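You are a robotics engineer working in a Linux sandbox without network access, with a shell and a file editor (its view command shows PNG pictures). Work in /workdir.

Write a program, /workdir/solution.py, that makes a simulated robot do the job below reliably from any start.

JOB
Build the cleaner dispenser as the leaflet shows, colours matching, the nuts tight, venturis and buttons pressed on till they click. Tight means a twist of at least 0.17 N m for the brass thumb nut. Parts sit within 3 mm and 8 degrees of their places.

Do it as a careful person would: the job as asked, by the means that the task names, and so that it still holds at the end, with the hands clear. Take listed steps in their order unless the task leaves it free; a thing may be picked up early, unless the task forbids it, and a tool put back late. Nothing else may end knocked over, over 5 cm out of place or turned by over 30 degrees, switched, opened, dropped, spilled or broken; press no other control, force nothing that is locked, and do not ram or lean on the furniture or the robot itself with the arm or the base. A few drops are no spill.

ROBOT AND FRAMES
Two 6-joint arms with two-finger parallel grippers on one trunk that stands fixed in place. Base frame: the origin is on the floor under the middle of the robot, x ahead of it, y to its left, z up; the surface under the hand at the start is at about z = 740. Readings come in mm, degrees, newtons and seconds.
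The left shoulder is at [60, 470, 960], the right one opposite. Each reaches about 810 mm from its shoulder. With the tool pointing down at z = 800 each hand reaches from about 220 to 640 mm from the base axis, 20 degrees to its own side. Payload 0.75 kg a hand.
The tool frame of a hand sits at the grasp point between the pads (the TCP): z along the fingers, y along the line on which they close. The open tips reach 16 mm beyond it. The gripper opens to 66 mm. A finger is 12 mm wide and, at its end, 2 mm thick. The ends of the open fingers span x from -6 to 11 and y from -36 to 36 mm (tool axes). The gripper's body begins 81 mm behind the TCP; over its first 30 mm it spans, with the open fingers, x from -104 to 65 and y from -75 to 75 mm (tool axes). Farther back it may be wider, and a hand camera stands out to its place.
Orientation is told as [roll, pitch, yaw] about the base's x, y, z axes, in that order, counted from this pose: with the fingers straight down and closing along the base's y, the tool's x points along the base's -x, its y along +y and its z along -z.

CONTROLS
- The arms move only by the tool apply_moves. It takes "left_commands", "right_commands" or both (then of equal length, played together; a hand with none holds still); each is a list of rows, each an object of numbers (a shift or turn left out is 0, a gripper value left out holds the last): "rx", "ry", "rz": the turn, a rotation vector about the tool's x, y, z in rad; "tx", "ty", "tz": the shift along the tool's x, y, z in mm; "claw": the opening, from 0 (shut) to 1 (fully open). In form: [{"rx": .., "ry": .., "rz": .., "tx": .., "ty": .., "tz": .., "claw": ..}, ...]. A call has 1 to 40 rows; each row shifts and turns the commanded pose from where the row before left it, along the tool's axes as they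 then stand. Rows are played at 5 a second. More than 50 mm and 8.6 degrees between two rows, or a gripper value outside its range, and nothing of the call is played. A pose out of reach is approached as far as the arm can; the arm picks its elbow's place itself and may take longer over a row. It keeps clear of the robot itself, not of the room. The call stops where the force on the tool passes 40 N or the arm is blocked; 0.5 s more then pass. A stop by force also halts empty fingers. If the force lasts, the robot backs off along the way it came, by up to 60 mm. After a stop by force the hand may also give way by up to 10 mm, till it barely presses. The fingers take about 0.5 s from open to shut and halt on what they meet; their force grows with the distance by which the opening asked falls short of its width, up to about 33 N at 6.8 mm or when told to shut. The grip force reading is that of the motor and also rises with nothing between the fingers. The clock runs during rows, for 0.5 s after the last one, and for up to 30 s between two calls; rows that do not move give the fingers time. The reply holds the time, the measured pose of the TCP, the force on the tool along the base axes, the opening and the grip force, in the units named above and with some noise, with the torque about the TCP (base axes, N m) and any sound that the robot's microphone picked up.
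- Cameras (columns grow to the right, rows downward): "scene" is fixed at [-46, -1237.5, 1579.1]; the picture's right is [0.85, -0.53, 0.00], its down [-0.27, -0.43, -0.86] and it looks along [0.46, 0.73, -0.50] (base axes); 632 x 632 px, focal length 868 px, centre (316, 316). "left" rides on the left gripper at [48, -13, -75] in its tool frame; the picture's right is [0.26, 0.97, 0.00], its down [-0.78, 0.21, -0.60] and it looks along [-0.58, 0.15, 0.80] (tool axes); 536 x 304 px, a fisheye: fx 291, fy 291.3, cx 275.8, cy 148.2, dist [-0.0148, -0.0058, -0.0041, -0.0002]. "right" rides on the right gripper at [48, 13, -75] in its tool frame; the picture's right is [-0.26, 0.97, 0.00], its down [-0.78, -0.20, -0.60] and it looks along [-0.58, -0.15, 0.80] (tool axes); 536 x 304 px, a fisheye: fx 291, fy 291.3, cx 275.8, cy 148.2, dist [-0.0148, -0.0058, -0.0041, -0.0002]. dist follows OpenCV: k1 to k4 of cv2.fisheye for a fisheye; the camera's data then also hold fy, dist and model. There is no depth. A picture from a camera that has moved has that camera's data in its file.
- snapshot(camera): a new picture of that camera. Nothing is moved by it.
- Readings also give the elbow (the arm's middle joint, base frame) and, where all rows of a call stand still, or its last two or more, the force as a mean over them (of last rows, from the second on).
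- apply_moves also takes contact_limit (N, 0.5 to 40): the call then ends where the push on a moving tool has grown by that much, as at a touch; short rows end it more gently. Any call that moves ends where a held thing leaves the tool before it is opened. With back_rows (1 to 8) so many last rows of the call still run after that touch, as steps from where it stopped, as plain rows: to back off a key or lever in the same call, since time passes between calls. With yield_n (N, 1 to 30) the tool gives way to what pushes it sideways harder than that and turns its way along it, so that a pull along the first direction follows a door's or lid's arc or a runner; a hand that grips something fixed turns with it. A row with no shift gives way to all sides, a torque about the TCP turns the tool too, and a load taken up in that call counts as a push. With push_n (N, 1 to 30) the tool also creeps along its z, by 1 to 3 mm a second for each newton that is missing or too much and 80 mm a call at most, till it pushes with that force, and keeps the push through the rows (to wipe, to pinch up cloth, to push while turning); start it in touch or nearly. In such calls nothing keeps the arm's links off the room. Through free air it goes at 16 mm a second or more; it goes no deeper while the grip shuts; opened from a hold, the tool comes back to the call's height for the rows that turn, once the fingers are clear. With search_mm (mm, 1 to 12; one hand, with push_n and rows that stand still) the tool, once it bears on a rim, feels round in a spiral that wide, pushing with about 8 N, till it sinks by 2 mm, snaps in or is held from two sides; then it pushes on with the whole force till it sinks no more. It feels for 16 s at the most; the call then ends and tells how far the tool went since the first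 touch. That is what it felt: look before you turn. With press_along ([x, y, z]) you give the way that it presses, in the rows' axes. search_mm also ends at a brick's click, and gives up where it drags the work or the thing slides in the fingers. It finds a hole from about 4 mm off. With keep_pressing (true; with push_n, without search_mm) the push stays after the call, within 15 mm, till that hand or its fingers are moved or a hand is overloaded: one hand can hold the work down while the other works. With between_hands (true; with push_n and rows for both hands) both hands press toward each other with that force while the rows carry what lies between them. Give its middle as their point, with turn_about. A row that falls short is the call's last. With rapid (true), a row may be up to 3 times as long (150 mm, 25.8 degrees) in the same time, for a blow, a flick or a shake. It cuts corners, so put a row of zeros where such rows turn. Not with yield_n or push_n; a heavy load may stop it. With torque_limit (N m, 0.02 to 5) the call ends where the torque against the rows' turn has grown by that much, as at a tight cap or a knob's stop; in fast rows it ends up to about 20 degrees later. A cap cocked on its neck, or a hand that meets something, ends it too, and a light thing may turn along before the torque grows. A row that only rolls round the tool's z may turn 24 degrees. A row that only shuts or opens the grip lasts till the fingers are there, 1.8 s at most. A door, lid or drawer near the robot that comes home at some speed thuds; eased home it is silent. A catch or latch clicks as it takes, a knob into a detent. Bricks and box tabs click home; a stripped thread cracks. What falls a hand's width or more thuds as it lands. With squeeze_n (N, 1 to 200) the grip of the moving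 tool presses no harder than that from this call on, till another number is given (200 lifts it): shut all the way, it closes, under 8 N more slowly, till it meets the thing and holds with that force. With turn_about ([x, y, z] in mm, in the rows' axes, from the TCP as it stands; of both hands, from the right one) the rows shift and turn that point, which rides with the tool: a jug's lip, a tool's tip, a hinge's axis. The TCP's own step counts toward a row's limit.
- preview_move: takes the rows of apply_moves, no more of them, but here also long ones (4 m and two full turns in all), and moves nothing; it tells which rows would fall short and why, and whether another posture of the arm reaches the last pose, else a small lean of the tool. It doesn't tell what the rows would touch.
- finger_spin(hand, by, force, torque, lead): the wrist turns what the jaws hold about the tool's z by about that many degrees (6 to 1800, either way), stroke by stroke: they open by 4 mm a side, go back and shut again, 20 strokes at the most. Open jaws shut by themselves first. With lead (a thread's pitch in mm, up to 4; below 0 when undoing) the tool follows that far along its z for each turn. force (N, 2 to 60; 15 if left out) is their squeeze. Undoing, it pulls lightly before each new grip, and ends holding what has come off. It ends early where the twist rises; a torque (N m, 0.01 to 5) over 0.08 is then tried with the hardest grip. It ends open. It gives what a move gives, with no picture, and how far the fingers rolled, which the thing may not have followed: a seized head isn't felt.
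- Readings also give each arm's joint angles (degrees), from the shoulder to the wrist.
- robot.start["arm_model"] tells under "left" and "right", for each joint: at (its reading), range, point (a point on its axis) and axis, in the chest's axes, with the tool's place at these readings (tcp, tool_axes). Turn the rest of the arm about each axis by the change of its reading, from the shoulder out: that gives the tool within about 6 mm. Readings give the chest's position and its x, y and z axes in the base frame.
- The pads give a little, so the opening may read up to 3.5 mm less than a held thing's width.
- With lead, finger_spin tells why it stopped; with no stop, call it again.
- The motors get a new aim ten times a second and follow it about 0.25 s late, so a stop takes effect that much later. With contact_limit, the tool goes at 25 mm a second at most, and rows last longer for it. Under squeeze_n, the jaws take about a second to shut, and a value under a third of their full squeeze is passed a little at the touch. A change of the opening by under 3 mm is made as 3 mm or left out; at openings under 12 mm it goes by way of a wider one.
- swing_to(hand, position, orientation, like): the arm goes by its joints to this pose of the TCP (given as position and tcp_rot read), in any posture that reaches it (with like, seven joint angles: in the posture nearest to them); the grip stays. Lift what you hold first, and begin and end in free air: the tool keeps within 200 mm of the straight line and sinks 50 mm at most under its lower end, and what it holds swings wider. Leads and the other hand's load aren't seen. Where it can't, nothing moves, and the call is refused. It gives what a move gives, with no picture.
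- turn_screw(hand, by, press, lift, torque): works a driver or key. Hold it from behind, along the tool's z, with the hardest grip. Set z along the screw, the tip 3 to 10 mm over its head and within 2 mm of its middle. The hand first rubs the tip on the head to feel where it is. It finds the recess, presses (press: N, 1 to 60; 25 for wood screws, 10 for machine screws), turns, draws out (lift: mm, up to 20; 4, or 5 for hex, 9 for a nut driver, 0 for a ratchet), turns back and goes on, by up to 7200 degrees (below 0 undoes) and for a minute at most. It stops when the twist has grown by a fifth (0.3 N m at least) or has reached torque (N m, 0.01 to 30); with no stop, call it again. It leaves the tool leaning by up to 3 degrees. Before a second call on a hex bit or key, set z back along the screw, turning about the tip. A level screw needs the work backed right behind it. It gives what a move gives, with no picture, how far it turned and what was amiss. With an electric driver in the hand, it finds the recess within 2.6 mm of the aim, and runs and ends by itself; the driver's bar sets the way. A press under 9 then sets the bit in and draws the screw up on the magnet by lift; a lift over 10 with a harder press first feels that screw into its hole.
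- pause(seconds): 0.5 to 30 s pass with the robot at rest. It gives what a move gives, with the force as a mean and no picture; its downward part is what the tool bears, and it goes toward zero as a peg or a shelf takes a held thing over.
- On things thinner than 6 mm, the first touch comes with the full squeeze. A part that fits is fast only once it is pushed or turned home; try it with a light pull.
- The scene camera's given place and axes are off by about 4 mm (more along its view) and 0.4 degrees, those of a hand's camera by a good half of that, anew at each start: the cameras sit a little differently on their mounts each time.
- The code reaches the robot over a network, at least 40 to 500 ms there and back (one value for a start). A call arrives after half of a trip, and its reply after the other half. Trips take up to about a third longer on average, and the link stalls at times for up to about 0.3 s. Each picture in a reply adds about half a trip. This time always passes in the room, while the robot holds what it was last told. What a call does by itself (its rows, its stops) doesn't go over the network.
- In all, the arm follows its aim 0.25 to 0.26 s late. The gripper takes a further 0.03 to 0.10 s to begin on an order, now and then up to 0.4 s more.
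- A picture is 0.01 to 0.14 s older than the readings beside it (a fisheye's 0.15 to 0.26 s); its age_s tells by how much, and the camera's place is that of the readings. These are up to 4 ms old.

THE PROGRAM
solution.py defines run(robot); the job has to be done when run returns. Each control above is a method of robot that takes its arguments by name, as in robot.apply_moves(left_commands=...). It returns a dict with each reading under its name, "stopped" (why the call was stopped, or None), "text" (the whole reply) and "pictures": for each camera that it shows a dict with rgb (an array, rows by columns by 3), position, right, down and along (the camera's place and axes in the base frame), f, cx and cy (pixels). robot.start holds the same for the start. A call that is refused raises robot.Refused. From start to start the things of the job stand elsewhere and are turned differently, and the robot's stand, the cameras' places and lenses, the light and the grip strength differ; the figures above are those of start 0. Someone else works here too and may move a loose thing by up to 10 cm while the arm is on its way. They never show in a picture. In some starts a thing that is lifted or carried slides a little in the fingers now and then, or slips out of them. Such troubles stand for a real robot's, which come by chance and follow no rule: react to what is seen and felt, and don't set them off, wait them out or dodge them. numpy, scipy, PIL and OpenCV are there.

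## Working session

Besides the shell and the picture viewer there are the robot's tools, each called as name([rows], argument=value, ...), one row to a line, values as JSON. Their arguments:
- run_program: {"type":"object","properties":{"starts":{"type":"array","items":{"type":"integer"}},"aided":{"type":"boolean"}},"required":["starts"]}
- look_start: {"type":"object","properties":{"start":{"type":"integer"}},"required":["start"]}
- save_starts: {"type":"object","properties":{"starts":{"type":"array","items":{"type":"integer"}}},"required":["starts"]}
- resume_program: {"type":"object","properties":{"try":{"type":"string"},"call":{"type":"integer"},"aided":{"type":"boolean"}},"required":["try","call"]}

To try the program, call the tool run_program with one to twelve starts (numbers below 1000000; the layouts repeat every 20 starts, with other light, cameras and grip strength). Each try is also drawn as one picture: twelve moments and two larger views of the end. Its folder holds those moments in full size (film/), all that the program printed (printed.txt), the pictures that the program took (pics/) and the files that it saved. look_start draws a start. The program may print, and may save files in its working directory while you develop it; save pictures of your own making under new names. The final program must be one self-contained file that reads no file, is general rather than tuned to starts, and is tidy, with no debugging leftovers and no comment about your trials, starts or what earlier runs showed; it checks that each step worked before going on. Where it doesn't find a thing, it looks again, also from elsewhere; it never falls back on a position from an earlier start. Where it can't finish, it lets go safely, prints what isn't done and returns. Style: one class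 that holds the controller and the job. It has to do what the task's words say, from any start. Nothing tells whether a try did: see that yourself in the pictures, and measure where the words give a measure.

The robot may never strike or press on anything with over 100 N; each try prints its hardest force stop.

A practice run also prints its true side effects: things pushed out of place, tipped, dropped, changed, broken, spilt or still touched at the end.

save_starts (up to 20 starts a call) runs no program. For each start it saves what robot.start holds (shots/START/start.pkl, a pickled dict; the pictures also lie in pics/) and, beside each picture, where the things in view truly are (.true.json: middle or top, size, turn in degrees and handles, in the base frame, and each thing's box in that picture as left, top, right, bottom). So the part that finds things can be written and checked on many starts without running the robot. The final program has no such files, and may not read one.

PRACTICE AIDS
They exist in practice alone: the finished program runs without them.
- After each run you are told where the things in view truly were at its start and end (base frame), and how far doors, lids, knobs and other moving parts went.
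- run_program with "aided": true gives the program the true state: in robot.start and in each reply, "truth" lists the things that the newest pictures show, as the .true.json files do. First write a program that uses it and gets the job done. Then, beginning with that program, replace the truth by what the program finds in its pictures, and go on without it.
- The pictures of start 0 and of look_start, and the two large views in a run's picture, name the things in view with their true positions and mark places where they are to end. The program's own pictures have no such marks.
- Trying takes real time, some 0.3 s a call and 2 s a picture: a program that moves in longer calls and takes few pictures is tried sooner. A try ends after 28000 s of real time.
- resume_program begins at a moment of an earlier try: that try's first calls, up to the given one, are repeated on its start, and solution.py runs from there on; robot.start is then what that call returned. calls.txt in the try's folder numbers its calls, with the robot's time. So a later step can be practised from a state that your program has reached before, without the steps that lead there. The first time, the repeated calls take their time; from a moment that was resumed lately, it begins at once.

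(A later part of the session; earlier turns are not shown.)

```bash
cd /workdir; awk 'length>120{print FILENAME":"FNR":"$0}' src/*.py | sed 's/^src\///'
```

```text
b_parts.py:45:    return centre + half * np.vstack([np.insert(size * np.c_[np.cos(ring), np.sin(ring)], axis, level, 1) for size, level in levels])
b_parts.py:53:    skins = [skin_of(*shape, 8 if shape[1][:2].min() > 50 else 4) if shape[1].min() > 0.2 else np.empty((0, 3)) for shape in shapes]
b_parts.py:74:        pieces += [rod("grey", 8.7, (PLATE_TOP, VALVE_TOP), (x, VALVE_ROW)), rod("stud", 2.95, (VALVE_TOP, 60), (x, VALVE_ROW))]
b_parts.py:83:        "venturi": [block(colour, (-9.9, 9.9), (-15.8, 15.8), (0.7, 20)), rod(colour, 8.45, (20, 32)), spot("port", 4.3, 32),
b_parts.py:89:                 + [spot("hole", 5.5, 14.5, (x, 0)) for x, _, _ in CHANNELS] + [spot("hole", 3.45, 14.5, (x, 0)) for x in STUDS],
b_parts.py:90:        "nut": [rod("knurl", 6.5, (0, 4), drawn=False), rod("knurl", 11.9, (4, 13.6), drawn=False), spot(colour, 12, 13.6),
b_parts.py:92:        "tumbled nut": [rod(colour, 6.3, (0, 4)), rod(colour, 11.7, (4, 13.6)), spot("bore", 3.3, -0.02), spot("bore", 3.3, 13.6)],
b_parts.py:108:                              last=None, seated=False, fitted=False) for kind, colours in stock.items() for colour in colours]
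b_parts.py:116:    "venturi": [lying(90, 1, 10), lying(-90, 1, 10)], "tip": [lying(90, 1, 7.5)], "piston": [lying(90, 1, 12), lying(100, 1, 15.1)],
b_parts.py:131:    [(x, y, z) for y in (5, 25) for x, z in ((20, -39), (26, -42), (29.5, -48), (29, -54), (21, -60), (19, -80), (0, -80))]]
b_parts.py:149:         + [("piston", colour, x) for x, colour, _ in CHANNELS] + [("cover", "black", 0.0)] + [("nut", "brass", x) for x in STUDS]
c_vision.py:159:    own = (label[:, 1:3] // 4 == rows[:, 6:7]) & (np.abs(depth[:, 1:3] - distance[:, None]) < 3 + 0.02 * distance[:, None])
c_vision.py:325:    _, most, _, at = cv2.minMaxLoc(cv2.matchTemplate(window, np.float32(mask[top:top + height, left:left + width]), cv2.TM_CCORR))
c_vision.py:350:                           step=np.full((count, 3), 0.577), open=np.tile([False, True], (count, 1)), by_hue=np.zeros(count, bool))
c_vision.py:358:            between = corners[:, None, None] + np.linspace(0, 0.5, 4)[:, None] * (corners[None] - corners[:, None])[:, :, None]
c_vision.py:359:            cv2.fillConvexPoly(mask, cv2.convexHull(np.round(project(view, between.reshape(-1, 3))).astype(np.int32)), 1)
d_arm.py:10:HAND_BOXES = np.array([[(-35, -75, -220), (35, 75, -81)], [(-104, -28, -130), (0, 28, -81)], [(33, -30, -100), (66, 30, -67)]], float)
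d_arm.py:32:        hand=hand, side=side, slot=slot, home=home, points=points, axes=unit(np.array(model["axis"])[JOINTS]), home_tool=tool, shoulder=points[1],
d_arm.py:33:        parked=pose(leaning(-20 * side, 0), [320, 430 * side, 950]), mount=mount, offsets=np.zeros(6), stand=np.eye(4), play=np.eye(4),
d_arm.py:65:    torque = sum((np.arange(6) < count) * (axes * np.cross(place - points, load)).sum(1) for count, load, place in loads)
d_arm.py:85:    return (slope - bend < LOWEST_ELBOW + np.degrees(arm.offsets[1]) - arm.margin / 5 and slope + bend + lean < 168 - arm.margin
d_arm.py:119:                     map(float, np.r_[turn(-step[3:] * k / count) @ step[:3], step[3:]] / count))) for k in range(count)]
d_arm.py:124:    return [row for start, end in zip(frames, frames[1:]) for row in rows_between(start, end)] + [{"tx": 0.0} for _ in range(rest)]
d_grasp.py:8:    "chassis": [((x, VALVE_ROW), 28.5, width, ANY_WAY, False, True) for x, width in zip((*STUDS, 0), (POST_WIDTH, POST_WIDTH, 38))],
d_grasp.py:14:CROSS_GRIPS = {"venturi": (28.5, 17), "tip": (17, 15), "piston": (10, 24), "nut": (8.8, NUT_WIDTH), "spring": (11, 16.4), "button": (9, 30.7)}
d_grasp.py:48:            yield SimpleNamespace(frame=tool, point=height * UP, width=width, flat=flat, tilt=tilt, fits=False, cost=5 * flat)
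e_core.py:118:        angles = self.angles_for(arm, raised(arm, goal, 10, at), upright_angles(arm, goal)) + np.radians([0.4, 0, 0, 0.45, 0, 0.6])
f_sense.py:60:            self.doubt -= shared @ np.linalg.solve(np.eye(6) + result.information @ prior, result.information) @ shared.T
f_sense.py:147:        marks = {colour: [middle for _, middle in blobs_in(view.paints[colour] & ~view.hidden, 15)] for _, colour, _ in CHANNELS}
f_sense.py:150:            for ends, (row, height) in product(product(marks[first], marks[second]), ((LABEL_ROW, PLATE_TOP), (VALVE_ROW, VALVE_TOP))):
f_sense.py:167:        for point, angles in [(near, (0, 0, 0)), (near, (10, 30, 0)), (near, (10, -30, 0))] + list(self.survey_spots(arm)):
f_sense.py:191:            frame = standing(*self.on_level(view, pixel, TABLE + centre[2])[:2], yaw) @ shift(-centre[0], -centre[1], 0) @ rest
f_sense.py:216:            rivals = {thing.kind: solid_of(thing.kind, thing.colour, "tumbled" if self.upset else "loose") for thing in self.things[1:]
f_sense.py:222:                    for rest in [] if is_cut else [shift(0, 0, 3 * (kind == "tip"))] + self.upset * TUMBLED.get(kind, []):
f_sense.py:253:        """The share of a thing's place in a picture that has its colour; not a number if too little of it is in sight."""
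f_sense.py:254:        others = [other for other in self.known() if other is not thing and other is not thing.holder and other.kind != "rack"]
f_sense.py:271:        self.travel(arm, viewpoint(arm, np.asarray(point, float), distance, *angles), None if arm.held else FULL_OPENING)
f_sense.py:275:        """Points of an arm's side of the table to look at, and how to turn the hand; later rounds look from elsewhere."""
f_sense.py:276:        spots = [(420, 170), (580, 200), (640, 330), (470, 330)] if arm.side > 0 else [(400, -270), (560, -270), (640, -420), (480, -440)]
f_sense.py:296:            self.review(self.look_at(arm, point, 280, *angles), *[thing for thing in self.known() if thing.holder is None])
g_plan.py:28:        return min(((self.pose_cost(arm, place @ inverse(frame), width, obstacles), place) for place in alike(thing, goal)),
g_plan.py:50:        """The best grasp for rolling a tumbled part toward upright where it lies, with the pose that it ends in; or None."""
g_plan.py:65:        """Handy poses on the table for a thing that rests like this, clear of the others and of some points; the best first."""
g_plan.py:66:        turns = [about_z(-90)] if is_upright(rest) else [about_z(degrees) @ rest[:3, :3] for degrees in range(0, 360, 30)]
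h_handle.py:8:        """Does a step, taking it up again after each setback, and keeping farther from the arms' limits where they were met."""
h_handle.py:43:                low = min(lowest_point(tool, width), carry(tool @ load.frame, load.solid.skin)[:, 2].min() if load else np.inf)
h_handle.py:99:        if thing.frame is None or np.linalg.norm(pose_twist(inverse(expected) @ self.place_of(thing)) * [1, 1, 1, 50, 50, 50]) > 12:
h_handle.py:113:        self.put_down(thing, arm, pose(axes, point * [1, 0, 1] - axes @ grasp.point), [0.8, 0.25, 0.8, spin, 2, spin], point)
h_handle.py:164:        """Sets a thing on a free and handy place, clear of some points; or a neighbour that hems it in; or else rakes it nearer."""
i_job.py:44:        """The next stop on the chassis's way, and its holds: both hands on the posts, or else one on the middle valve."""
i_job.py:57:        self.insist(not self.remeasure(self.look(arm), chassis, [6, 6, 0, 0, 0, 2]) and "the chassis is not where it was")
i_job.py:76:            stopped = self.play_together([(arm, self.dragging_aims(arm, grip, goal, force / len(grips))) for arm, grip in grips])
i_job.py:77:            posts = [carry(self.tool(arm) @ inverse(grip), [x, VALVE_ROW, 0]) for (arm, grip), x in zip((grips[0], grips[-1]), STUDS)]
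i_job.py:78:            self.chassis.frame = standing(*np.mean(posts, 0)[:2], heading(posts[1] - posts[0])) @ shift(0, -VALVE_ROW, 0)
i_job.py:103:            self.clear_way(swept(cover.solid.skin, cover.frame, shift(*pull) @ cover.frame), 18 if hooked else 30, cover)
j_fit.py:12:        return raised(arm, self.chassis.frame @ seat @ shift(0, 0, level) @ inverse(thing.frame), height - level, thing.frame[:3, 3])
j_fit.py:36:            self.insist(not seen and not self.share_shown(view, thing) > 0.75 and f"the {thing.kind} is not to be seen in the fingers")
j_fit.py:75:            return levelled(self.place_of(thing), self.place_of(thing)[2, 3] + height + above) @ pose(leaning(azimuth, tilt), [0, 0, 0]) @ shift(*-FINGERTIP)
j_fit.py:78:                              for arm in self.arms for way in product(azimuths, range(0, 25, 4))), key=lambda option: option[0])
j_fit.py:93:        return any(word in line for line in self.heard.splitlines() if line.startswith("heard") for word in ("snap", "click"))
j_fit.py:102:            view = self.look(arm) if swerve is None else self.look_at(arm, carry(self.chassis.frame, seat[:3, 3]), 150, 5, swerve)
j_fit.py:104:            seen = self.share_shown(view, thing) > 0.6 if thing.kind == "piston" else self.remeasure(view, thing, [2, 2, 5, 6, 6, 0])
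j_fit.py:116:        """Takes up the handiest of some parts, or the one that lies amiss on the chassis; if none is handy, one is made so."""
j_fit.py:128:            thing, grasp = min(options, key=lambda option: (option[1].cost if option[1] else np.inf, self.place_of(option[0])[0, 3]))
j_fit.py:137:            venturi = min((thing for thing in self.things if thing.kind == "venturi"), key=lambda thing: abs(thing.frame[0, 3] - x))
j_fit.py:139:        return shift(x, VENTURI_ROW if kind == "venturi" else VALVE_ROW, SEATS[kind][0] + THREAD_LENGTH * (kind == "nut"))
k_nut.py:5:        """The tool at a nut, rolled clockwise. Only the wrist's joints have to move to keep the pads' middle on the nut."""
k_nut.py:28:        """One stroke of the wrist, so many degrees to either side. Tells whether the twist has reached a limit (N m)."""
```

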